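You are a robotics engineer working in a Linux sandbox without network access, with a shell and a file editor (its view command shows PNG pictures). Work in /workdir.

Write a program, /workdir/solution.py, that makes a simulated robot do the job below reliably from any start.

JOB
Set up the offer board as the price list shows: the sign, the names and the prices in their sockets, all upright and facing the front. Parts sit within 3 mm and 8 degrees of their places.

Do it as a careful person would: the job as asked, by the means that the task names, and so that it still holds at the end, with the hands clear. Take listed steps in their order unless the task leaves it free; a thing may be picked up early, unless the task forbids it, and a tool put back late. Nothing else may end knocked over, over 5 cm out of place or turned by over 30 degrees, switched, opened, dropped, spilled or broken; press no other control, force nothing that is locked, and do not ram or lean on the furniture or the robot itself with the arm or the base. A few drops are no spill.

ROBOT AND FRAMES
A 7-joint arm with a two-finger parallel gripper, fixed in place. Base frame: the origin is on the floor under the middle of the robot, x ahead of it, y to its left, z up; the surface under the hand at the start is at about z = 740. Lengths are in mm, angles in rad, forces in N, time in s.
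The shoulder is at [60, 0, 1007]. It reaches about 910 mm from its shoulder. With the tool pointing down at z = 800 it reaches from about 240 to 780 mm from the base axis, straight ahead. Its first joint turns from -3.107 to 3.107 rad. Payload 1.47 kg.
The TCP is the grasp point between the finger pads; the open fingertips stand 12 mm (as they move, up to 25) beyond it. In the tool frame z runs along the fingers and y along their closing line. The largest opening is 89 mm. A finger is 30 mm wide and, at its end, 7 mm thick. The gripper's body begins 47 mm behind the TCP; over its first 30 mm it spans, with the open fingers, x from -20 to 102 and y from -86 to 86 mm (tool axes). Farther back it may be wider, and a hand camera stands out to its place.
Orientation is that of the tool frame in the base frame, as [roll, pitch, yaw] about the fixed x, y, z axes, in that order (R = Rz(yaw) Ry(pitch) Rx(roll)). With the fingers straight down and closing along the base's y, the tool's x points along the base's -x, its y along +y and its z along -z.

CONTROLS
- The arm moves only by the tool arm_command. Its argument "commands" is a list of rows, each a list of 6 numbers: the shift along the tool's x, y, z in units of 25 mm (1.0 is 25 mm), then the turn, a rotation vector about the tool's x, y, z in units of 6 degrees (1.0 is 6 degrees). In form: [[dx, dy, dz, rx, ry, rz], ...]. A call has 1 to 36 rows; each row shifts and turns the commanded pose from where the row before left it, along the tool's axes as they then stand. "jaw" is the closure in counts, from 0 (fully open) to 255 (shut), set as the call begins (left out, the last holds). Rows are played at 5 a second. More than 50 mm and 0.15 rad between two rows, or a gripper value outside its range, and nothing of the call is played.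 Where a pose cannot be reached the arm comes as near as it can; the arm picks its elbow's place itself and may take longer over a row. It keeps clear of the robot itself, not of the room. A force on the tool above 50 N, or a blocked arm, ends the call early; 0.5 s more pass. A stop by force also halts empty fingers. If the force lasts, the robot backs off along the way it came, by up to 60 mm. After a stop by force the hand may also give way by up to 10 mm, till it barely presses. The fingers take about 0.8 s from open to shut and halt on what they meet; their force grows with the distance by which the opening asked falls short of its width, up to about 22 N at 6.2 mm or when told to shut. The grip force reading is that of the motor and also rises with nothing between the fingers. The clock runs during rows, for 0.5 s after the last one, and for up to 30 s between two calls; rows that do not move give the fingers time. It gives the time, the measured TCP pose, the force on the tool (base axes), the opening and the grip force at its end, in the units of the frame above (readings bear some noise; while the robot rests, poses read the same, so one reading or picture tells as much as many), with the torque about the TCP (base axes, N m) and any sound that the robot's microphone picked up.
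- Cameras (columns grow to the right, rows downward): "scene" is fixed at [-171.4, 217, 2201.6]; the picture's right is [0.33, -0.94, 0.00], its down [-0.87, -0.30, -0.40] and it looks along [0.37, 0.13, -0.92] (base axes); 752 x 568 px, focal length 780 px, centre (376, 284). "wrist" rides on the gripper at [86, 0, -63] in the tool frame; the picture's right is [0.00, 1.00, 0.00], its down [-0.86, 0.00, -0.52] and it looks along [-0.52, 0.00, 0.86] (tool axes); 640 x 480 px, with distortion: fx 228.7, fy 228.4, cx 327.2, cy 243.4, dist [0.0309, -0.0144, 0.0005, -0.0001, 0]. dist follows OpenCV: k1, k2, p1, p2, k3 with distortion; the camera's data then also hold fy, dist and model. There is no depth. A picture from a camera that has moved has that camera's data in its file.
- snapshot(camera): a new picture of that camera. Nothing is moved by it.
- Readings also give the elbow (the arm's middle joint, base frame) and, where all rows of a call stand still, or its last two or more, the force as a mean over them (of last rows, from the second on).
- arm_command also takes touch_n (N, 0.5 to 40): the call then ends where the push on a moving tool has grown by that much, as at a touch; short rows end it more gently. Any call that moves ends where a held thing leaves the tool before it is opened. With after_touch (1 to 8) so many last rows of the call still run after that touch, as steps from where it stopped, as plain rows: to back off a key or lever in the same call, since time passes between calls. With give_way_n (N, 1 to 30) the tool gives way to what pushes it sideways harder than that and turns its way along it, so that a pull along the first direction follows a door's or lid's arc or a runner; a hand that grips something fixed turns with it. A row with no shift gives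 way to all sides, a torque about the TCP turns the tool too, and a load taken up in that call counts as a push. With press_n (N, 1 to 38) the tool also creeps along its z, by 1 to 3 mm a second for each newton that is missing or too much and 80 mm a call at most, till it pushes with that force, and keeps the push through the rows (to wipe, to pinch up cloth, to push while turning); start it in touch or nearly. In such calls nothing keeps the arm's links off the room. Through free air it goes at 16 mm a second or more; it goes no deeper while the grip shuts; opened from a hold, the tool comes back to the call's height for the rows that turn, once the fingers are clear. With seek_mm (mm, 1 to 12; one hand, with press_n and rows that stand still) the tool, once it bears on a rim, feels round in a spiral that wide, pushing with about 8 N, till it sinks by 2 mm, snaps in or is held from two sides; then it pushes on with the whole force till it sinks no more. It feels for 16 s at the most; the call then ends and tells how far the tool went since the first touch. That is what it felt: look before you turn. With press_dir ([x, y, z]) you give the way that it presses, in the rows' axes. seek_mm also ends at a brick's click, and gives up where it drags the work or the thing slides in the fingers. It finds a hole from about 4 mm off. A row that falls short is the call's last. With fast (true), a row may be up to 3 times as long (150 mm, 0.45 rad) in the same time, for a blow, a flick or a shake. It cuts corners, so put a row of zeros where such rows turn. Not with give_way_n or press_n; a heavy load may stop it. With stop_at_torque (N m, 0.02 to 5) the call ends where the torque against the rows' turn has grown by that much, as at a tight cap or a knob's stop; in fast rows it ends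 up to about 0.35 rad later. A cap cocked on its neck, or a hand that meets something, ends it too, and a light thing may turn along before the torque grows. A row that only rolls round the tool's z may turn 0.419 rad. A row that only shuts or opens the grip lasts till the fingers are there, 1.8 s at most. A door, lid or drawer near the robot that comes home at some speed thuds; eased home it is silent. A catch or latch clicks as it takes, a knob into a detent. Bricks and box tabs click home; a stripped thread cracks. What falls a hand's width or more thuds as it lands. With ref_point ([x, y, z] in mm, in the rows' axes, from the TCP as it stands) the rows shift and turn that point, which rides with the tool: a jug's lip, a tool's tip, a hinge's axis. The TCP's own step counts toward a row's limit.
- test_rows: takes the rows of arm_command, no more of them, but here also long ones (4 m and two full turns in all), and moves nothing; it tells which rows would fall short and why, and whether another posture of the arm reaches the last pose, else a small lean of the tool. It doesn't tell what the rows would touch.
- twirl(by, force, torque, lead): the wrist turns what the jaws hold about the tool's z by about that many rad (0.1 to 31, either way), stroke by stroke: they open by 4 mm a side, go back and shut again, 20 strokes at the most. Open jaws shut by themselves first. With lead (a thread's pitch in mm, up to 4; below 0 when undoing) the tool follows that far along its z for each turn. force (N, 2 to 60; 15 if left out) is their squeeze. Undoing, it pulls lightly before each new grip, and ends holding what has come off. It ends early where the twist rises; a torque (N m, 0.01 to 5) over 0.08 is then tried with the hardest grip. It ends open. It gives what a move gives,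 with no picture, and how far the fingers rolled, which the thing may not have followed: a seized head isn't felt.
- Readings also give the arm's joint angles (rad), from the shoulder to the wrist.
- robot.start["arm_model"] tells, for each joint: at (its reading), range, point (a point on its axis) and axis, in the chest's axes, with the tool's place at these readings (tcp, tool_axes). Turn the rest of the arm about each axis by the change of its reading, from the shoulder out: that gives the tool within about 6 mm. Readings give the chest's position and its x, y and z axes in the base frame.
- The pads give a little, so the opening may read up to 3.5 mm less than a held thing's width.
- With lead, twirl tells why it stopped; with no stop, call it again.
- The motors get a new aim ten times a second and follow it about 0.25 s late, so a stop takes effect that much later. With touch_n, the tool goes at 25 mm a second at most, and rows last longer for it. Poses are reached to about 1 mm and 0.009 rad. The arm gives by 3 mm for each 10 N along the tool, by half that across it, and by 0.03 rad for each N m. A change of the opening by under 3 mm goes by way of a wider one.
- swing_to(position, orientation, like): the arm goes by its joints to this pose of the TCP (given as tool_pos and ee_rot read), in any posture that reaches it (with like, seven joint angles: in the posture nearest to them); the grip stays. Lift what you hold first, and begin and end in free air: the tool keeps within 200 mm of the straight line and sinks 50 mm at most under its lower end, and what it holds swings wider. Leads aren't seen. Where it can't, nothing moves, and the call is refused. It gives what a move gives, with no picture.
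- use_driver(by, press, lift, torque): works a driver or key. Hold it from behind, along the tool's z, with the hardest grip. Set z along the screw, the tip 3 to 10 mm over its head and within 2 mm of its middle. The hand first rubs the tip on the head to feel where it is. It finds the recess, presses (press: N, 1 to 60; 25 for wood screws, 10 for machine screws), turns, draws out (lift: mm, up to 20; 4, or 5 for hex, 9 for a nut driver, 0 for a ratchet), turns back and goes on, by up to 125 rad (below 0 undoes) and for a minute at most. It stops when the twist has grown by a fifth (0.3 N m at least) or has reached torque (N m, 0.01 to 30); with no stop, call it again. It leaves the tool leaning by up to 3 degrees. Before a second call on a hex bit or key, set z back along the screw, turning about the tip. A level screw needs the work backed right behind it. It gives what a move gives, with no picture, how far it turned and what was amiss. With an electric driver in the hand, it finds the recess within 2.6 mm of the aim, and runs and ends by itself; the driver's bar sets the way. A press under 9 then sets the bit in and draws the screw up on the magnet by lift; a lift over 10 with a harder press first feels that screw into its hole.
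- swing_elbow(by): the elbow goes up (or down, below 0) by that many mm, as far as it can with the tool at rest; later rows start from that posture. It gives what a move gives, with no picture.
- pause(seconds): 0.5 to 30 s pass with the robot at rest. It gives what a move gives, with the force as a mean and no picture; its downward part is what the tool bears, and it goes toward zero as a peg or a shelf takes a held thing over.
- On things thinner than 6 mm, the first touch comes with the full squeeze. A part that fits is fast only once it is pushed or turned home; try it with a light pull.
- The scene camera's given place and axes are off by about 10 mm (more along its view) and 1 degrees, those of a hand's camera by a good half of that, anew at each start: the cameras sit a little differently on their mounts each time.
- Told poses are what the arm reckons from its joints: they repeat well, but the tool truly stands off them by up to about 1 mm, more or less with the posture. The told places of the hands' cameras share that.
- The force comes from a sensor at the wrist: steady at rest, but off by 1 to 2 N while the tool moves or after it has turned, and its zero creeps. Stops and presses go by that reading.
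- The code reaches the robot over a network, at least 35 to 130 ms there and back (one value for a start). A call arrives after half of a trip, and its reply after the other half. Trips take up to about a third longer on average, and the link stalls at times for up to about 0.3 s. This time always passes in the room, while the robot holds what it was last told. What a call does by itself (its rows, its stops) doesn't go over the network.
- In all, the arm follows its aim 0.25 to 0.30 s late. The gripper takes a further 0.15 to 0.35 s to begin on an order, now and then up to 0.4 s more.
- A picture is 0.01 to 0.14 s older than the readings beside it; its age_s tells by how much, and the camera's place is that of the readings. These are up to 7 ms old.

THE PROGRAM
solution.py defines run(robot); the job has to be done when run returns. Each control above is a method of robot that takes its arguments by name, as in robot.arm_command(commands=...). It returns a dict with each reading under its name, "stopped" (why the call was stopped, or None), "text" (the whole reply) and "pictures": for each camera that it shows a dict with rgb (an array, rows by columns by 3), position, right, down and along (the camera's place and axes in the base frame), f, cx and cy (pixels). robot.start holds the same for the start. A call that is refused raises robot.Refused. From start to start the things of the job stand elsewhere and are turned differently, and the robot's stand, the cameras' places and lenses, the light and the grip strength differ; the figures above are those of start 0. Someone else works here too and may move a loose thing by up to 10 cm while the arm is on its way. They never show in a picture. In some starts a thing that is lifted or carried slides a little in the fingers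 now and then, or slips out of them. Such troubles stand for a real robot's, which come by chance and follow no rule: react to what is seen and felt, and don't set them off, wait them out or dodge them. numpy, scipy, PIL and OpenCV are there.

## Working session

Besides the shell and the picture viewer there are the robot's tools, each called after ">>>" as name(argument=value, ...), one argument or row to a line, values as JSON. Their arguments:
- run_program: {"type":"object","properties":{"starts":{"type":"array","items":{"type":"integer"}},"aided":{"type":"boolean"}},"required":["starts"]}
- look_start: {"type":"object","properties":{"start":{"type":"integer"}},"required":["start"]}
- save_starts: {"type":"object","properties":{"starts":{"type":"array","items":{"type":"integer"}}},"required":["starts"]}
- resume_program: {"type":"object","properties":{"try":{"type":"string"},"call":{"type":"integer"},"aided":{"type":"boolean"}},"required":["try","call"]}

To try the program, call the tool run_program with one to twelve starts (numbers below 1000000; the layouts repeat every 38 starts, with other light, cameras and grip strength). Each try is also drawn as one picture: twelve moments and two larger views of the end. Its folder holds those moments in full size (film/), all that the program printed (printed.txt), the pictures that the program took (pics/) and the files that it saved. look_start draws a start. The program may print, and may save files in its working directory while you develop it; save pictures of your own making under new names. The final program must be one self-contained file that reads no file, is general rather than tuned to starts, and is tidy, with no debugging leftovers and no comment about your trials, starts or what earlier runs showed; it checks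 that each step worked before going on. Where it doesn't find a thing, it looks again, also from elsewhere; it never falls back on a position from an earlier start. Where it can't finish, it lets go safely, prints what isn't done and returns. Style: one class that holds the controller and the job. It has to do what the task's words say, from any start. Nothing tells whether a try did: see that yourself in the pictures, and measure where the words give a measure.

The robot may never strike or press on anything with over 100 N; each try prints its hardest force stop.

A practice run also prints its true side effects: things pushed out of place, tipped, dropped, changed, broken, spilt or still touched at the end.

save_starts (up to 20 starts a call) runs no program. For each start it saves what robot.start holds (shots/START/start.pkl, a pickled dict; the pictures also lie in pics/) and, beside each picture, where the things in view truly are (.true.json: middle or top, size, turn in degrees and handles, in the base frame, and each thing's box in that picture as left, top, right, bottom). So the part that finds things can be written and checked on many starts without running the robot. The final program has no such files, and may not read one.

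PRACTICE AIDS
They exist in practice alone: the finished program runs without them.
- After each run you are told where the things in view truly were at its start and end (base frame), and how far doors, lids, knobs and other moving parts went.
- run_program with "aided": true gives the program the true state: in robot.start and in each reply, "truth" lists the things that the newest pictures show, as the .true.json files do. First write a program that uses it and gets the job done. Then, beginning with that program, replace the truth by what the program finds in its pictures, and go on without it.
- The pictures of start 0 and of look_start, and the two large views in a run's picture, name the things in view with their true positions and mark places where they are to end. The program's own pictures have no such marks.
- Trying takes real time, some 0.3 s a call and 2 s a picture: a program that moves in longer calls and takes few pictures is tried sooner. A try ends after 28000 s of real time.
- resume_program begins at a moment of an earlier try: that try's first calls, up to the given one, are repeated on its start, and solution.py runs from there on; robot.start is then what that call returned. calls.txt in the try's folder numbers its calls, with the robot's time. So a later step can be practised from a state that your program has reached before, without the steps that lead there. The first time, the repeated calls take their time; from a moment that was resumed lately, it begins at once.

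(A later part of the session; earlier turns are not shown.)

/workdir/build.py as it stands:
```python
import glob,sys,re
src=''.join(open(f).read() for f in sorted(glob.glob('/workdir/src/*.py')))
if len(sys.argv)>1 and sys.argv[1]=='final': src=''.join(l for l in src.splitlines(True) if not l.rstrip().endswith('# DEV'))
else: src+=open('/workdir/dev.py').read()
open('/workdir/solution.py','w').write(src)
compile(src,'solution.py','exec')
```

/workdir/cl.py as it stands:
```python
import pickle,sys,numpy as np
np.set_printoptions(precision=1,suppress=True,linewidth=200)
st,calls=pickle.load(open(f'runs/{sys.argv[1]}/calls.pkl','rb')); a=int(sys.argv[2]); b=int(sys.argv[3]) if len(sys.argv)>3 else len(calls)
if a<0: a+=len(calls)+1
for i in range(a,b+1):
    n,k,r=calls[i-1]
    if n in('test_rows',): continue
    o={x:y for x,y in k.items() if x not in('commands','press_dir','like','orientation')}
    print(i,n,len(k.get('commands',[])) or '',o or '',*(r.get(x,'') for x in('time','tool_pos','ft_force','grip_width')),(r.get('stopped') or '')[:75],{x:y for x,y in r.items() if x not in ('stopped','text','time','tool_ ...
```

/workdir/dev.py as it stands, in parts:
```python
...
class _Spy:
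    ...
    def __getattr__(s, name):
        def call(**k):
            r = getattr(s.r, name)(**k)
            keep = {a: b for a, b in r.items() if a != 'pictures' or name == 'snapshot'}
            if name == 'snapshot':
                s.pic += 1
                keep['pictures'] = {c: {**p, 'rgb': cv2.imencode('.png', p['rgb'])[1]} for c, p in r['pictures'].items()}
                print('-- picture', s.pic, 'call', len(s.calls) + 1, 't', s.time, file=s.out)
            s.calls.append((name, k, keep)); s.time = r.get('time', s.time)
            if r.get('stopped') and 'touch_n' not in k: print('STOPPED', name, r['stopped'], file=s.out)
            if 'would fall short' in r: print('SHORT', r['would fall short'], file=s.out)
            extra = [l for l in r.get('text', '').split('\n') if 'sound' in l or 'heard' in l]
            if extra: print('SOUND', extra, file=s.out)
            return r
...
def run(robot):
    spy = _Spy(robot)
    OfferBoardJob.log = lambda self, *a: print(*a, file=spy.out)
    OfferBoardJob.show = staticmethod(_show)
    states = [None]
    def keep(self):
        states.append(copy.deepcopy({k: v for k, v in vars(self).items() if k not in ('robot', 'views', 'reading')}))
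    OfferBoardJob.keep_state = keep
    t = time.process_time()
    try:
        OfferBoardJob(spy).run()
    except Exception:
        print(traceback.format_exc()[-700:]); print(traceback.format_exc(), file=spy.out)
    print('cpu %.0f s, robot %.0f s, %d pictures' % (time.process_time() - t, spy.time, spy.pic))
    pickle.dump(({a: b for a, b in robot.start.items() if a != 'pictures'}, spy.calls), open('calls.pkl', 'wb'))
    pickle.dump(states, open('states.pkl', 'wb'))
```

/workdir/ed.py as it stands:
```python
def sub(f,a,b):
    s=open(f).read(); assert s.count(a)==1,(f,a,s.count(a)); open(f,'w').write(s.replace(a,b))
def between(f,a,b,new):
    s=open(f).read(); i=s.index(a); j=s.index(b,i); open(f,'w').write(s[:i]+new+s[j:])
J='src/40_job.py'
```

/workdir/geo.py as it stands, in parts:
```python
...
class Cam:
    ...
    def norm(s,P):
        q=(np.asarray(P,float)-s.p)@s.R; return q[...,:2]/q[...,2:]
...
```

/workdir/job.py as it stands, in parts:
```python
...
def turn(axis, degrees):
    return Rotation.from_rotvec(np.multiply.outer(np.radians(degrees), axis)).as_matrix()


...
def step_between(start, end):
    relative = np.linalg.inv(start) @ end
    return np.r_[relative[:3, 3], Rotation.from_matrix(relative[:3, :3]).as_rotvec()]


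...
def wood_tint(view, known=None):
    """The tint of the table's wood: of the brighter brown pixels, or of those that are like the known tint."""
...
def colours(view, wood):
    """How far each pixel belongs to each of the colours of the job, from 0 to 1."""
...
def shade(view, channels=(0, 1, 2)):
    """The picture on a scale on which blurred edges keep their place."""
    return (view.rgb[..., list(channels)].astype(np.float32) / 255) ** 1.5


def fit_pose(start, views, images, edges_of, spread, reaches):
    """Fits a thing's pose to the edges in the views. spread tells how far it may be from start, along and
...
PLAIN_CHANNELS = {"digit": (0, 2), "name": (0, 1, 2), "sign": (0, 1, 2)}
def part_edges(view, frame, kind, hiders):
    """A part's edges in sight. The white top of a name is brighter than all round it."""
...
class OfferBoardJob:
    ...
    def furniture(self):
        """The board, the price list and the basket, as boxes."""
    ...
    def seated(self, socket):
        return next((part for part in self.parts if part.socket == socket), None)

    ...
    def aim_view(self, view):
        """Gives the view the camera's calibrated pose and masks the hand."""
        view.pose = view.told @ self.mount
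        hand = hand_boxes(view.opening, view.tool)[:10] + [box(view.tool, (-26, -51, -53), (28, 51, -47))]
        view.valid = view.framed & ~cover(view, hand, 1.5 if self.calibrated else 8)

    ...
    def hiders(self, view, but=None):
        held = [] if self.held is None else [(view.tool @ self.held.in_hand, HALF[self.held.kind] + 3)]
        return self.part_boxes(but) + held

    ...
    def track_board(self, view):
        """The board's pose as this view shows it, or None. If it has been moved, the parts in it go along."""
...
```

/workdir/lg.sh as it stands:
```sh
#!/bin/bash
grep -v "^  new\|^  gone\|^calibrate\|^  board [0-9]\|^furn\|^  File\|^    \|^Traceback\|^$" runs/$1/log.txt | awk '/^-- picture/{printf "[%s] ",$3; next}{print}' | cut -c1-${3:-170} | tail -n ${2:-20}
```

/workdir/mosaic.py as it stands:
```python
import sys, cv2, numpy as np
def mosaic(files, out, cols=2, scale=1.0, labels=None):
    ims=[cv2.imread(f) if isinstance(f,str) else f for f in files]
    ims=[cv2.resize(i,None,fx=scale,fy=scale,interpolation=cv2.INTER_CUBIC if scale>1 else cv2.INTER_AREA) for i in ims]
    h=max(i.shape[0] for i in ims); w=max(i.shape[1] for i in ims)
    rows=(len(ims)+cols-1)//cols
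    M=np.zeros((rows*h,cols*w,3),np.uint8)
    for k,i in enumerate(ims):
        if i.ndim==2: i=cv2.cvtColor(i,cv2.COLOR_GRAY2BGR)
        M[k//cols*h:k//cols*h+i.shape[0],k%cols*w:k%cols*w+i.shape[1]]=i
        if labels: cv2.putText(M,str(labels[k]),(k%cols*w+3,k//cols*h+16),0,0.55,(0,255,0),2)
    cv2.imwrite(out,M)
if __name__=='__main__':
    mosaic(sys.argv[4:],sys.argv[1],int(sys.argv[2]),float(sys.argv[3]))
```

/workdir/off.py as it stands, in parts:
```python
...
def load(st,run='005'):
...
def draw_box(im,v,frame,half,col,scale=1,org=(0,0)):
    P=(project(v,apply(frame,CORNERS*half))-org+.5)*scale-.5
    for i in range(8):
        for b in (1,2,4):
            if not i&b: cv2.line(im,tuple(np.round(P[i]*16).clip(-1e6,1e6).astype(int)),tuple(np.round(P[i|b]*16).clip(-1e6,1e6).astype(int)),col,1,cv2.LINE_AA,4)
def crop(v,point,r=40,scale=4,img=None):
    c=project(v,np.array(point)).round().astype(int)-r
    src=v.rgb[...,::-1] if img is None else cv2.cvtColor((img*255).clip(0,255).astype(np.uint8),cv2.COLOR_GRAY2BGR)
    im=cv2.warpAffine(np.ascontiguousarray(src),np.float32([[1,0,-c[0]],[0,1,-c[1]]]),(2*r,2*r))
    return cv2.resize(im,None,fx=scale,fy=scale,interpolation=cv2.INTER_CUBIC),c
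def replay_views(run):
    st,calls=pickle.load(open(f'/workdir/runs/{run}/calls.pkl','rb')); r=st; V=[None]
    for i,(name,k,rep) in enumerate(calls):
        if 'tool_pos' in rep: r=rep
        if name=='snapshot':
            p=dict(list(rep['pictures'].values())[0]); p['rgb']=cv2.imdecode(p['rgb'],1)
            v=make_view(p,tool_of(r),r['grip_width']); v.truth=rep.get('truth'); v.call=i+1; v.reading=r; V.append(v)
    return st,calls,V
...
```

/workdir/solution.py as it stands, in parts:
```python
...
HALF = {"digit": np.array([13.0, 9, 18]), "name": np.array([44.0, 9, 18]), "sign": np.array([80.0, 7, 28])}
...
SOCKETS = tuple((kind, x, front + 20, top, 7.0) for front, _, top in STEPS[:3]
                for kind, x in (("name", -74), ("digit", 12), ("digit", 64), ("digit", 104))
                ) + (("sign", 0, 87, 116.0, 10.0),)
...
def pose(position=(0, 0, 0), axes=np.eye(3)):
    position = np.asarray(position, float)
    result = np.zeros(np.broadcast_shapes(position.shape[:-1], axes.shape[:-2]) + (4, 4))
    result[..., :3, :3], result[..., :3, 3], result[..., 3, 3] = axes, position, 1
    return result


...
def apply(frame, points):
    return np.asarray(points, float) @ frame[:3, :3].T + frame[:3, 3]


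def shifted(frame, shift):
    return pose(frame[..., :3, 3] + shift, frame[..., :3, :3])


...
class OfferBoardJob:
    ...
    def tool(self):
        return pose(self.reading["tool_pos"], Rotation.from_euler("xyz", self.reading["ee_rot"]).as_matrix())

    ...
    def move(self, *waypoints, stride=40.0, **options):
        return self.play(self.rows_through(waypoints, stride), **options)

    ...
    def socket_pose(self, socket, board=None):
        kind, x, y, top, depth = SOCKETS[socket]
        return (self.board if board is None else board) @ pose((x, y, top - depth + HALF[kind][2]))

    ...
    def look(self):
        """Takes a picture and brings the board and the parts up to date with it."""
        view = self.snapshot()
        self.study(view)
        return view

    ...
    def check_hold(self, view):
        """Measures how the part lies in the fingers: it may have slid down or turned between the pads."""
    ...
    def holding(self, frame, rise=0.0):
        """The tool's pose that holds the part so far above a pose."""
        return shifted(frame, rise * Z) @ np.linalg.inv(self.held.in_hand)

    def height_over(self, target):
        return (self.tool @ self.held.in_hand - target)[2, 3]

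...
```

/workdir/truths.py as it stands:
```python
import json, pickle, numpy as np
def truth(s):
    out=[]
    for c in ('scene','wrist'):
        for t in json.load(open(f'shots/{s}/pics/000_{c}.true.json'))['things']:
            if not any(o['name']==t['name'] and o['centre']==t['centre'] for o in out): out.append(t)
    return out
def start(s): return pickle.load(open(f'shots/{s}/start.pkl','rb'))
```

```bash
cd /workdir
python - <<'E'
from ed import *
sub('dev.py','''        OfferBoardJob(spy).run()
''','''        job = OfferBoardJob(spy)
        if 'RESUME' in globals():
            folder = '/workdir/runs/%s/' % RESUME[0]
            spy.start = pickle.load(open(folder + 'calls.pkl', 'rb'))[0]
            vars(job).update(pickle.load(open(folder + 'states.pkl', 'rb'))[RESUME[1]])
        globals().get('experiment', OfferBoardJob.run)(job)
''')
sub('dev.py',"pickle.dump(({a: b for a, b in robot.start.items() if a != 'pictures'}, spy.calls)","pickle.dump(({a: b for a, b in spy.start.items() if a != 'pictures'}, spy.calls)")
sub('dev.py',"if r.get('stopped') and 'touch_n' not in k:","if r.get('stopped') and 'touch_n' not in k and 'seek_mm' not in k:")
sub('build.py',"open('/workdir/solution.py','w')","""if len(sys.argv)>2:
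    src+='\\n'+open(sys.argv[2]).read()
    if len(sys.argv)>3:
        import pickle
        src+='\\nRESUME=%r\\n'%((sys.argv[3],int(sys.argv[4])),)
        calls=pickle.load(open(f'/workdir/runs/{sys.argv[3]}/calls.pkl','rb'))[1]
        i=[i for i,c in enumerate(calls) if c[0]=='snapshot'][int(sys.argv[4])-1]
        while 'tool_pos' not in calls[i][2]: i-=1
        print('resume',sys.argv[3],'at call',i+1)
open('/workdir/solution.py','w')""")
E
cat > exp2.py <<'E'
def experiment(J):
    np.set_printoptions(precision=1, suppress=True, linewidth=200)
    view = J.look(); J.check_hold(view)
    socket = min(range(13), key=lambda s: np.linalg.norm((J.socket_pose(s) - J.tool @ J.held.in_hand)[:2, 3]))
    seat = J.socket_pose(socket, view.board); depth = SOCKETS[socket][4]; half = HALF[J.held.kind]
    J.move(J.holding(seat, depth + 5), J.holding(seat, depth + 5), stride=20)
    for offset in ((1.7, 0), (-1.7, 0), (0, 1.7), (0, -1.7), (3.3, 0), (-3.3, 0), (0, 3.3), (0, -3.3), (1.7, 1.7), (-3, 3), (3, -3), (3.3, 1.5)):
        aim = seat @ pose((*offset, 0))
        J.move(J.holding(aim, depth + 3), J.holding(aim, depth + 3), J.holding(aim, depth + 3))
        free = np.r_[J.reading['ft_force'], J.reading['torque']]
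        J.move(J.holding(aim, -5), stride=2.5, touch_n=5)
        h = J.height_over(seat); eased = np.r_[J.reading['ft_force'], J.reading['torque']] - free
        down = shifted(J.tool, -2.5 * Z)
        J.move(down, down, down)
        w = np.r_[J.reading['ft_force'], J.reading['torque']] - free
        bottom = apply(J.tool @ J.held.in_hand, (0, 0, -half[2]))
        torque = w[3:] * 1000 + np.cross(J.tool[:3, 3] - bottom, w[:3])
        A = seat[:3, :3]
        print(offset, 'h %.1f -> %.1f' % (h, J.height_over(seat)), 'at', (bottom - seat[:3, 3]) @ A[:, :2], 'F', w[:3] @ A, 'contact', (np.cross(Z, torque) / w[2]) @ A[:, :2], 'Tz %.0f' % torque[2], 'eased', eased[:3] @ A)
        J.move(shifted(J.tool, (depth + 3 - J.height_over(seat)) * Z))
    J.check_hold(J.look())
    print(J.held.in_hand)
E
./lg.sh 009_start0 300 | grep -A0 "hold\|serve" | cut -c1-60 | tr '\n' ';' | cut -c1-1500; python build.py exp exp2.py 009_start0 14
```

```text
[11] serve 0 SUGAR [349 661 759|yaw -23 up -0.00 0.00 1.00];--;[14]   hold 0.94 [ 0.2  0.3 -0. ] 0.5;--;[21] serve 1 3 [607 421 759|yaw -154 up 0.00 -0.00 1.00];--;[23]   hold 0.89 [ 0.4 -0.6  0. ] 0.7;--;[24] serve 2 6 [501 267 759|yaw 53 up -0.00 0.00 1.00];--;[26]   hold 0.96 [-1.4 -0.2 -0.3] 0.7;--;[27] serve 3 0 [349 175 759|yaw 149 up -0.00 0.00 1.00];--;[31]   hold 0.73 [ 1.  -0.  -0.5] 0.2;--;[32] serve 4 OYSTER SAUCE [190 336 759|yaw -47 up 0.00 -0.00;--;[36]   hold 0.93 [ 1.7 -0.6 -0.2] 0.2;--;[37] serve 5 5 [382 219 759|yaw 98 up -0.00 0.00 1.00];--;[41]   hold 0.88 [0.5 0.6 2.7] 0.4;--;[42] serve 6 8 [693 459 759|yaw -178 up -0.00 0.00 1.00];--;[44]   hold 0.87 [-1.2  0.4  0.5] 0.5;--;[45] serve 7 0 [701 -39 759|yaw 77 up -0.00 0.00 1.00];--;[49]   hold 0.87 [0.6 0.3 3.1] 0.3;--;[50] serve 8 SOY SAUCE [245 561 763|yaw 66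 up -0.00 0.00 1.0;--;[52]   hold 0.92 [ 1.2  0.2 -0.4] 0.4;--;[53] serve 9 7 [415 138 759|yaw 19 up -0.00 -0.00 1.00];--;[55]   hold 0.84 [-0.4  0.4  1.2] 0.4;--;[56] serve 10 9 [275 240 759|yaw 101 up -0.00 0.00 1.00];--;[60]   hold 0.85 [0.8 0.7 3.4] 0.2;--;[61] serve 11 5 [810 73 759|yaw -57 up -0.00 -0.00 1.00];--;[63]   hold 0.98 [ 0.1  0.2 -0.3] 0.2;--;  hold 0.98 [-0.4  0.4  0.3] 0.4;--;[65] serve 11 5 [575 244 763|yaw 25 up 0.00 0.00 1.00];--;[67]   hold 0.79 [-0.   0.5  1. ] 0.4;--;[68] serve 12 SPECIAL OFFER [263 645 772|yaw -45 up -0.00 0.;--;[70]   hold 0.89 [ 0.7 -1.   0.8] 0.9;
resume 009_start0 at call 45
```

```bash
cd /workdir && python - <<'E'
from ed import *
between('dev.py',"            folder = '/workdir/runs/%s/'","        globals().get(","""            def miss(entry):
                r = entry[2]
                return abs(r['time'] - robot.start['time']) / 10 + np.abs(np.subtract(r['tool_pos'], robot.start['tool_pos'])).sum()
            name, picture, _ = min(RESUME, key=miss)
            folder = '/workdir/runs/%s/' % name
            spy.start = pickle.load(open(folder + 'calls.pkl', 'rb'))[0]
            vars(job).update(pickle.load(open(folder + 'states.pkl', 'rb'))[picture])
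""")
between('build.py',"    if len(sys.argv)>3:","open('/workdir/solution.py','w')","""    import pickle
    R=[]
    for a in sys.argv[3:]:
        run,pic=a.split(':'); calls=pickle.load(open(f'/workdir/runs/{run}/calls.pkl','rb'))[1]
        i=[i for i,c in enumerate(calls) if c[0]=='snapshot'][int(pic)-1]
        while 'tool_pos' not in calls[i][2]: i-=1
        R.append((run,int(pic),{k:calls[i][2][k] for k in ('time','tool_pos')})); print('resume',run,'at call',i+1)
    if R: src+='\\nRESUME=%r\\n'%R
""")
E
python build.py exp exp2.py 009_start0:14 009_start0:23 009_start0:70
```

```text
resume 009_start0 at call 45
resume 009_start0 at call 82
resume 009_start0 at call 355
```

>>> resume_program(
  try="009_start0",
  call=45,
)

```text
start 0: the program ran to its end; ended at 150 s after 51 calls; force stops 0; side effects: ob sugar is still touched; picture: runs/010_start0/film.png
truly, at the start (base frame, mm): offer board middle [414.0, 400.0, 798.0], turned -45.0 degrees; offer sign middle [264.0, 646.0, 772.0], turned -45.0 degrees; soy sauce name block middle [245.0, 561.0, 762.0], turned 66.0 degrees; number seven block middle [416.0, 138.0, 758.0], turned 18.0 degrees; number nine block middle [275.0, 241.0, 758.0], turned 101.0 degrees; number five block middle [382.0, 220.0, 758.0], turned 97.0 degrees; oyster sauce name block middle [190.0, 337.0, 758.0], turned -47.0 degrees; number five block middle [811.0, 73.0, 758.0], turned -56.0 degrees; number eight block middle [693.0, 459.0, 758.0], turned -178.0 degrees; number zero block middle [350.0, 175.0, 758.0], turned 150.0 degrees; sugar name block middle [349.0, 662.0, 758.0], turned -23.0 degrees; number three block middle [607.0, 422.0, 758.0], turned -156.0 degrees; number six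 block middle [501.0, 268.0, 758.0], turned 53.0 degrees; number zero block middle [702.0, -38.0, 758.0], turned 78.0 degrees; number two block middle [530.0, 127.0, 762.0], turned -64.0 degrees; number one block middle [618.0, 132.0, 762.0], turned -44.0 degrees
truly, at the end (base frame, mm): offer board middle [414.0, 400.0, 798.0], turned -45.0 degrees; offer sign middle [264.0, 646.0, 772.0], turned -45.0 degrees; soy sauce name block middle [245.0, 561.0, 762.0], turned 66.0 degrees; number nine block middle [275.0, 241.0, 758.0], turned 101.0 degrees; oyster sauce name block middle [190.0, 337.0, 758.0], turned -47.0 degrees; number five block middle [811.0, 73.0, 758.0], turned -56.0 degrees; number eight block middle [693.0, 459.0, 758.0], turned -178.0 degrees; sugar name block middle [307.0, 393.0, 773.0], turned -45.0 degrees; number three block middle [607.0, 422.0, 758.0], turned -156.0 degrees; number six block middle [501.0, 268.0, 758.0], turned 53.0 degrees; number zero block middle [702.0, -38.0, 758.0], turned 78.0 degrees; name tray middle [187.0, 569.0, 746.0], turned -45.0 degrees; vinegar name block middle [129.0, 553.0, 762.0], turned -51.0 degrees; number tray middle [597.0, 153.0, 746.0], turned -44.0 degrees; number one block middle [618.0, 132.0, 762.0], turned -44.0 degrees
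(1.7, 0) h 6.8 -> 4.5 at [ 1.1 -0.5] F [-2.1  1.  -0.1] contact [ 65.3 999.1] Tz 4 eased [0.6 0.4 0.7]
(-1.7, 0) h 7.8 -> 7.6 at [-2.8  1. ] F [ 1.  -0.9  4.5] contact [-68.5 -11.7] Tz 48 eased [-0.2  0.1  1.2]
(0, 1.7) h 1.1 -> 0.8 at [0.3 1.2] F [ 0.  -2.4  4.9] contact [-13.7   6.3] Tz 85 eased [-0.7 -1.   0.7]
(0, -1.7) h 0.7 -> 0.8 at [ 0.1 -0.1] F [ 1.  -0.4  4.2] contact [-30.1  29.7] Tz -61 eased [0.2 0.2 1.2]
(3.3, 0) h 6.9 -> 7.1 at [3.6 1.3] F [-1.1  1.1  6.6] contact [ 49.4 -51. ] Tz 23 eased [0.1 1.9 1.1]
(-3.3, 0) h 7.7 -> 7.7 at [-3.3  1. ] F [-0.4 -1.   4.1] contact [-38.   41.9] Tz -22 eased [ 0.2 -1.2  0.3]
(0, 3.3) h 7.8 -> 7.4 at [0.  4.3] F [ 0.4 -0.7  6.1] contact [-31.8  -9.4] Tz 48 eased [0.1 0.4 1.2]
(0, -3.3) h 7.7 -> 7.5 at [ 0.3 -2.7] F [0.6 0.9 4.3] contact [-42.  -63.2] Tz 42 eased [0.1 1.2 0.7]
(1.7, 1.7) h 6.5 -> 6.4 at [1.8 1.3] F [-0.1 -5.1  6.3] contact [-10.2  35.9] Tz 139 eased [-0.3 -1.3  1.4]
(-3, 3) h 7.5 -> 7.4 at [-3.4  3.6] F [0.9 0.1 3. ] contact [-60.5  -7.8] Tz -0 eased [0.  0.1 0.3]
(3, -3) h 7.5 -> 7.2 at [ 3.2 -2.6] F [ 0.1 -1.   4.8] contact [-22.4  -2.3] Tz 38 eased [ 0.2 -0.1  1.7]
(3.3, 1.5) h 7.0 -> 6.9 at [4.2 1.2] F [ 0.1 -3.   4.7] contact [16.2 62. ] Tz 4 eased [-0.1 -1.1  1.2]
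[[ 1.  -0.  -0.2  2.2]
 [-0.  -1.   0.   0.2]
 [-0.2 -0.  -1.  25.7]
 [ 0.   0.   0.   1. ]]
cpu 1 s, robot 150 s, 2 pictures
```

>>> resume_program(
  try="009_start0",
  call=82,
)

```text
start 0: the program ran to its end; ended at 204 s after 51 calls; force stops 0; side effects: ob digit5 is still touched; picture: runs/011_start0/film.png
truly, at the start (base frame, mm): offer board middle [414.0, 400.0, 798.0], turned -45.0 degrees; offer sign middle [264.0, 646.0, 772.0], turned -45.0 degrees; soy sauce name block middle [245.0, 561.0, 762.0], turned 66.0 degrees; number seven block middle [416.0, 138.0, 758.0], turned 18.0 degrees; number nine block middle [275.0, 241.0, 758.0], turned 101.0 degrees; number five block middle [382.0, 220.0, 758.0], turned 97.0 degrees; oyster sauce name block middle [190.0, 337.0, 758.0], turned -47.0 degrees; number five block middle [811.0, 73.0, 758.0], turned -56.0 degrees; number eight block middle [693.0, 459.0, 758.0], turned -178.0 degrees; number zero block middle [350.0, 175.0, 758.0], turned 150.0 degrees; sugar name block middle [349.0, 662.0, 758.0], turned -23.0 degrees; number three block middle [607.0, 422.0, 758.0], turned -156.0 degrees; number six block middle [501.0, 268.0, 758.0], turned 53.0 degrees; number zero block middle [702.0, -38.0, 758.0], turned 78.0 degrees; number two block middle [530.0, 127.0, 762.0], turned -64.0 degrees; number one block middle [618.0, 132.0, 762.0], turned -44.0 degrees
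truly, at the end (base frame, mm): offer board middle [414.0, 400.0, 798.0], turned -45.0 degrees; offer sign middle [264.0, 646.0, 772.0], turned -45.0 degrees; soy sauce name block middle [245.0, 561.0, 762.0], turned 66.0 degrees; number nine block middle [275.0, 241.0, 758.0], turned 101.0 degrees; number five block middle [382.0, 220.0, 758.0], turned 97.0 degrees; oyster sauce name block middle [190.0, 337.0, 758.0], turned -47.0 degrees; number five block middle [811.0, 73.0, 758.0], turned -56.0 degrees; number eight block middle [693.0, 459.0, 758.0], turned -178.0 degrees; number zero block middle [350.0, 175.0, 758.0], turned 150.0 degrees; sugar name block middle [304.0, 395.0, 767.0], turned -45.0 degrees; number three block middle [369.0, 332.0, 774.0], turned -45.0 degrees; number zero block middle [702.0, -38.0, 758.0], turned 78.0 degrees; number two block middle [530.0, 127.0, 762.0], turned -64.0 degrees; number tray middle [597.0, 153.0, 746.0], turned -44.0 degrees; name tray middle [187.0, 569.0, 746.0], turned -45.0 degrees; number one block middle [618.0, 132.0, 762.0], turned -44.0 degrees
(1.7, 0) h 7.1 -> 7.0 at [2.1 0.9] F [-0.1 -1.   4.5] contact [15.6 -7.7] Tz -0 eased [0.4 0.1 0.6]
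(-1.7, 0) h 0.4 -> 0.2 at [-1.   0.8] F [ 0.9 -1.4  5.8] contact [2.5 1.4] Tz 9 eased [0.1 0.1 0.2]
(0, 1.7) h 7.0 -> 6.7 at [0.5 1.7] F [ 0.1 -2.3  5.3] contact [-0.8 -6. ] Tz 19 eased [ 0.1 -0.1  0.7]
(0, -1.7) h 0.6 -> 0.5 at [-0.2 -0.4] F [-0.3  1.4  4.2] contact [-25.6   9. ] Tz -19 eased [1.  2.7 0.4]
(3.3, 0) h 7.3 -> 7.3 at [3.1 0.5] F [-0.  -0.1  3.5] contact [42.8  0.1] Tz 10 eased [-0.3  0.1  0.2]
(-3.3, 0) h 7.5 -> 7.4 at [-3.5  0.2] F [-0.4 -1.   3.8] contact [17.7  5.6] Tz 20 eased [-0.5  0.1  0.5]
(0, 3.3) h 7.6 -> 7.5 at [0.  3.8] F [0.4 0.1 4.3] contact [-43.9   8.2] Tz 10 eased [ 0.7 -0.3  1. ]
(0, -3.3) h 7.4 -> 7.4 at [-0.1 -2.6] F [-0.1 -1.4  4.3] contact [-1.8  4.3] Tz 20 eased [-0.1 -0.   0.5]
(1.7, 1.7) h 7.1 -> 7.1 at [1.9 2.1] F [ 0.3 -1.5  4.5] contact [ -9.1 -14.3] Tz 29 eased [ 0.4  0.3 -0.2]
(-3, 3) h 7.6 -> 7.5 at [-3.2  3.8] F [-0.4 -1.1  4.5] contact [12.1 -0.2] Tz 20 eased [-0.5  0.2  0.3]
(3, -3) h 7.4 -> 7.1 at [ 3.6 -1.4] F [-1.1  0.4  3.9] contact [31.7  5.4] Tz -19 eased [-0.2 -0.1  0.2]
(3.3, 1.5) h 7.1 -> 7.0 at [3.5 2.3] F [-0.2 -2.1  5.1] contact [17.2 15.4] Tz 10 eased [ 0.1 -0.3  0.7]
[[-1.   0.   0.  -0.4]
 [ 0.   1.  -0.  -1. ]
 [-0.  -0.  -1.  23.3]
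 [ 0.   0.   0.   1. ]]
cpu 1 s, robot 204 s, 2 pictures
```

>>> resume_program(
  try="009_start0",
  call=355,
)

```text
start 0: the program ran to its end; ended at 713 s after 51 calls; force stops 0; side effects: ob sign is still touched; picture: runs/012_start0/film.png
truly, at the start (base frame, mm): offer board middle [414.0, 400.0, 798.0], turned -45.0 degrees; offer sign middle [264.0, 646.0, 772.0], turned -45.0 degrees; soy sauce name block middle [245.0, 561.0, 762.0], turned 66.0 degrees; number seven block middle [416.0, 138.0, 758.0], turned 18.0 degrees; number nine block middle [275.0, 241.0, 758.0], turned 101.0 degrees; number five block middle [382.0, 220.0, 758.0], turned 97.0 degrees; oyster sauce name block middle [190.0, 337.0, 758.0], turned -47.0 degrees; number five block middle [811.0, 73.0, 758.0], turned -56.0 degrees; number eight block middle [693.0, 459.0, 758.0], turned -178.0 degrees; number zero block middle [350.0, 175.0, 758.0], turned 150.0 degrees; sugar name block middle [349.0, 662.0, 758.0], turned -23.0 degrees; number three block middle [607.0, 422.0, 758.0], turned -156.0 degrees; number six block middle [501.0, 268.0, 758.0], turned 53.0 degrees; number zero block middle [702.0, -38.0, 758.0], turned 78.0 degrees; number two block middle [530.0, 127.0, 762.0], turned -64.0 degrees; number one block middle [618.0, 132.0, 762.0], turned -44.0 degrees
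truly, at the end (base frame, mm): offer board middle [414.0, 400.0, 798.0], turned -45.0 degrees; offer sign middle [479.0, 460.0, 884.0], turned -45.0 degrees; soy sauce name block middle [386.0, 477.0, 831.0], turned -45.0 degrees; number seven block middle [447.0, 415.0, 831.0], turned -45.0 degrees; number nine block middle [483.0, 380.0, 831.0], turned -45.0 degrees; number five block middle [405.0, 375.0, 799.0], turned -45.0 degrees; oyster sauce name block middle [345.0, 435.0, 799.0], turned -45.0 degrees; number five block middle [511.0, 351.0, 831.0], turned -44.0 degrees; number eight block middle [442.0, 338.0, 799.0], turned -45.0 degrees; number zero block middle [429.0, 269.0, 767.0], turned -45.0 degrees; sugar name block middle [304.0, 395.0, 767.0], turned -45.0 degrees; number three block middle [365.0, 333.0, 767.0], turned -45.0 degrees; number six block middle [402.0, 296.0, 767.0], turned -45.0 degrees; number zero block middle [470.0, 310.0, 799.0], turned -45.0 degrees; name tray middle [187.0, 569.0, 746.0], turned -45.0 degrees; number two block middle [530.0, 127.0, 762.0], turned -64.0 degrees
(1.7, 0) h 8.9 -> 8.8 at [2.5 0.3] F [-0.5 -1.3  4.1] contact [61.5 65.3] Tz -10 eased [ 0.2 -1.5  1.6]
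(-1.7, 0) h 1.3 -> 1.6 at [-1.2  0.9] F [ 1.8 -0.8  4.7] contact [-73.6 -28.8] Tz 18 eased [1.3 0.7 1.2]
(0, 1.7) h 9.0 -> 6.7 at [-0.3  0.5] F [ 0.2 -4.3  0.2] contact [-299.4  470.9] Tz -3 eased [-0.1 -0.9 -0.5]
(0, -1.7) h 1.8 -> 1.6 at [-0.4 -0.6] F [-0.4  3.   2. ] contact [-64.7   6.3] Tz 12 eased [ 0.2  2.6 -0.6]
(3.3, 0) h 9.0 -> 9.3 at [3.7 0.4] F [ 0.5 -0.2  4. ] contact [38.6 -8.8] Tz -31 eased [0.4 0.6 1.1]
(-3.3, 0) h 10.5 -> 10.4 at [-1.7  1.4] F [ 2.7 -1.8  3.7] contact [-65.9  44.2] Tz 77 eased [ 0.9 -1.1  0.5]
(0, 3.3) h 10.9 -> 10.6 at [-1.2  2.8] F [0.1 0.1 3.6] contact [-25.3 -13.9] Tz 50 eased [-0.5  0.5  1.1]
(0, -3.3) h 11.1 -> 10.5 at [-0.1 -2.6] F [-0.5  0.2  4.1] contact [-65.5  -8.7] Tz -9 eased [-0.5 -0.1  1.9]
(1.7, 1.7) h 10.8 -> 10.6 at [1.7 2.9] F [-0.1 -0.4  3.5] contact [-14.2  -2.4] Tz 20 eased [0.1 0.1 1.4]
(-3, 3) h 10.6 -> 10.6 at [-3.7  3.4] F [-0.2 -0.4  3.7] contact [-44.1 -15.4] Tz 50 eased [-0.5  0.2  0.7]
(3, -3) h 10.5 -> 10.7 at [ 2.8 -2.9] F [ 0.8 -0.8  3.2] contact [-44.3  45.6] Tz 9 eased [ 0.5 -0.6  0.3]
(3.3, 1.5) h 10.3 -> 10.2 at [3.  1.1] F [-0.1 -0.6  3.2] contact [ 21.6 -44.4] Tz 60 eased [-0.1  0.5  1. ]
[[-1.   0.  -0.   1.2]
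 [ 0.   1.  -0.  -0.6]
 [ 0.  -0.  -1.  21.3]
 [ 0.   0.   0.   1. ]]
cpu 1 s, robot 713 s, 2 pictures
```

```bash
cd /workdir
cat >> off.py <<'E'
def job_at(run, k, cache={}):
    """the job as it stood when picture k was taken, and that view (with maps)"""
    if run not in cache:
        cache.clear(); cache[run]=replay_views(run)+(pickle.load(open(f'/workdir/runs/{run}/states.pkl','rb')),)
    st,calls,V,S=cache[run]
    import copy
    J=OfferBoardJob(types.SimpleNamespace(start=st)); vars(J).update(copy.deepcopy(S[k])); v=copy.copy(V[k]); J.reading=v.reading; J.aim_view(v)
    if J.wood is not None: v.maps=colours(v,wood_tint(v,J.wood))
    return J,v
def states(run): return pickle.load(open(f'/workdir/runs/{run}/states.pkl','rb'))
E
cat > t29.py <<'E'
from off import *
ims=[];lab=[]
def chk(J,v,p,frame,spread):
    hid=J.furniture()+J.hiders(v,p); img=shade(v,PLAIN_CHANNELS[p.kind])
    f,s,n=fit_pose(frame,[v],[img],lambda _,fr: part_edges(v,fr,p.kind,hid),spread,(3,2,1.5))
    return f,s,n
for run in ('009_start0','009_start7','009_start19','009_start25'):
    S=states(run); prev=set()
    for k in range(1,len(S)):
        now={p.socket for p in S[k]['parts']}-{None}
        for s in now-prev:
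            J,v=job_at(run,k); b=J.track_board(v); p=J.seated(s); seat=J.socket_pose(s,b)
            T=(.35,.35,.2,.002,.002,.004)
            f,sup,n=chk(J,v,p,seat,T)
            alt=[chk(J,v,p,g,T)[1] for g in (shifted(seat,-4*Z),shifted(seat,-7*Z),seat@pose(-3*Z,turn(Y,4)))]
            f2,s2,_=chk(J,v,p,seat,(.5,.5,3,.03,.03,.01))
            print(run[4:],k,p.label[:5],'board' if b is not None else '-----',n,'%.2f'%sup,step_between(seat,f)[:3].round(1),'alt',np.round(alt,2),'free %.2f'%s2,(step_between(seat,f2)*[1,1,1,57,57,57])[2:5].round(1))
            if sup<.7 or len(ims)<2:
                im,c=crop(v,seat[:3,3],80,2.4); im=(255*(im/255.)**.7).astype(np.uint8); draw_box(im,v,seat,HALF[p.kind],(0,255,0),2.4,c); ims.append(im); lab.append(run[9:]+' %d'%k)
        prev=now
mosaic(ims[:12],'tmp/a.png',4,1,lab)
E
python t29.py
```

```text
start0 15 SUGAR board 42 0.94 [0.2 0.2 0.2] alt [0.64 0.45 0.75] free 0.94 [ 1.  -0.   0.1]
start0 24 3 board 34 0.97 [-0.  -0.3  0.1] alt [0.61 0.56 0.78] free 1.00 [ 1.8  0.2 -1.6]
start0 27 6 board 32 0.97 [ 0.3 -0.1  0.1] alt [0.8  0.57 0.55] free 1.00 [ 1.5 -1.   0.3]
start0 32 0 board 32 0.98 [ 0.  -0.3  0.1] alt [0.6  0.52 0.65] free 0.99 [1.5 0.4 1. ]
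start0 37 OYSTE board 42 0.95 [ 0.1 -0.6  0.1] alt [0.63 0.48 0.72] free 0.97 [2.1 0.9 1.3]
start0 42 5 board 32 0.98 [-0.2  0.1  0.1] alt [0.55 0.5  0.59] free 0.95 [1.3 0.7 0. ]
start0 45 8 board 32 0.96 [ 0.1 -0.5  0.1] alt [0.56 0.61 0.56] free 0.98 [0.8 0.4 1.3]
start0 50 0 board 32 0.98 [ 0.5 -0.6  0. ] alt [0.63 0.44 0.6 ] free 1.00 [1.1 0.5 1.5]
start0 53 SOY S board 40 0.99 [-0.3  0.5  0.2] alt [0.68 0.61 0.81] free 1.00 [ 1.8 -0.3 -0.5]
start0 56 7 board 32 0.98 [ 0.6  0.  -0. ] alt [0.75 0.49 0.75] free 0.97 [0.8 0.3 1.8]
start0 61 9 board 32 0.99 [-0.   0.   0.1] alt [0.63 0.52 0.66] free 0.96 [1.7 0.  1. ]
start0 68 5 board 32 0.97 [0.3 0.6 0. ] alt [0.64 0.53 0.56] free 0.95 [ 0.9 -0.7  0.6]
start0 72 SPECI board 48 0.91 [-0.1 -0.2  0.1] alt [0.76 0.63 0.6 ] free 0.93 [0.9 0.2 0.5]
start7 12 SUGAR board 30 1.00 [0.1 0.2 0.1] alt [0.8  0.66 0.65] free 1.00 [ 1.  -0.3  0.4]
start7 16 3 board 32 1.00 [-0.6  0.3 -0. ] alt [0.82 0.61 0.75] free 1.00 [ 0.1  0.2 -0.9]
start7 22 6 board 32 1.00 [ 0.7  0.3 -0.1] alt [0.86 0.55 0.79] free 1.00 [-0.3  0.2  0.7]
start7 26 0 board 32 0.96 [0.1 0.4 0.1] alt [0.61 0.61 0.81] free 0.97 [ 1.1 -0.6 -0.1]
start7 29 OYSTE board 30 0.99 [-0.3 -0.3  0.2] alt [0.78 0.63 0.69] free 1.00 [ 1.3  0.5 -0.3]
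start7 33 5 board 34 0.94 [-0.6 -0.  -0. ] alt [0.8  0.55 0.72] free 0.95 [ 0.5 -0.1 -1.2]
start7 38 8 board 32 0.99 [0.3 0.1 0. ] alt [0.78 0.52 0.81] free 0.97 [0.6 0.3 0.5]
start7 46 0 board 34 0.96 [-0.1  0.3  0.1] alt [0.8  0.72 0.78] free 0.97 [ 1.2 -0.3 -0.3]
start7 49 SOY S board 40 1.00 [-0.   0.1 -0.1] alt [0.84 0.7  0.69] free 0.85 [-0.4  0.  -0.6]
start7 56 7 board 32 1.00 [-0.3  0.3  0. ] alt [0.69 0.65 0.81] free 1.00 [ 0.9  0.  -1.1]
start7 60 9 board 32 1.00 [0.1 0.3 0.1] alt [0.66 0.64 0.82] free 1.00 [ 1.3  0.  -0.9]
start7 63 5 board 30 1.00 [0.1 0.4 0.1] alt [0.66 0.59 0.82] free 1.00 [ 0.9 -0.3 -0.3]
start7 69 SPECI ----- 34 0.99 [-0.2  0.   0.1] alt [0.83 0.65 0.69] free 0.98 [ 0.1  0.  -0.2]
start19 18 SUGAR board 30 0.78 [-0.6  0.   0. ] alt [0.74 0.7  0.73] free 0.79 [ 2.1 -0.  -0.7]
start19 23 3 board 32 1.00 [ 0.7 -0.  -0.1] alt [0.86 0.57 0.91] free 1.00 [ 0.1 -0.6  1.3]
start19 26 6 board 32 0.96 [-0.1  0.1  0.1] alt [0.62 0.58 0.64] free 0.99 [ 1.7 -0.7  0.9]
start25 14 SUGAR board 42 1.00 [-0.   0.6  0.1] alt [0.73 0.54 0.8 ] free 1.00 [ 0.8  0.3 -0.5]
start25 19 3 board 32 0.99 [-0.1 -0.4  0.1] alt [0.67 0.62 0.69] free 0.99 [1.1 0.5 0.2]
```

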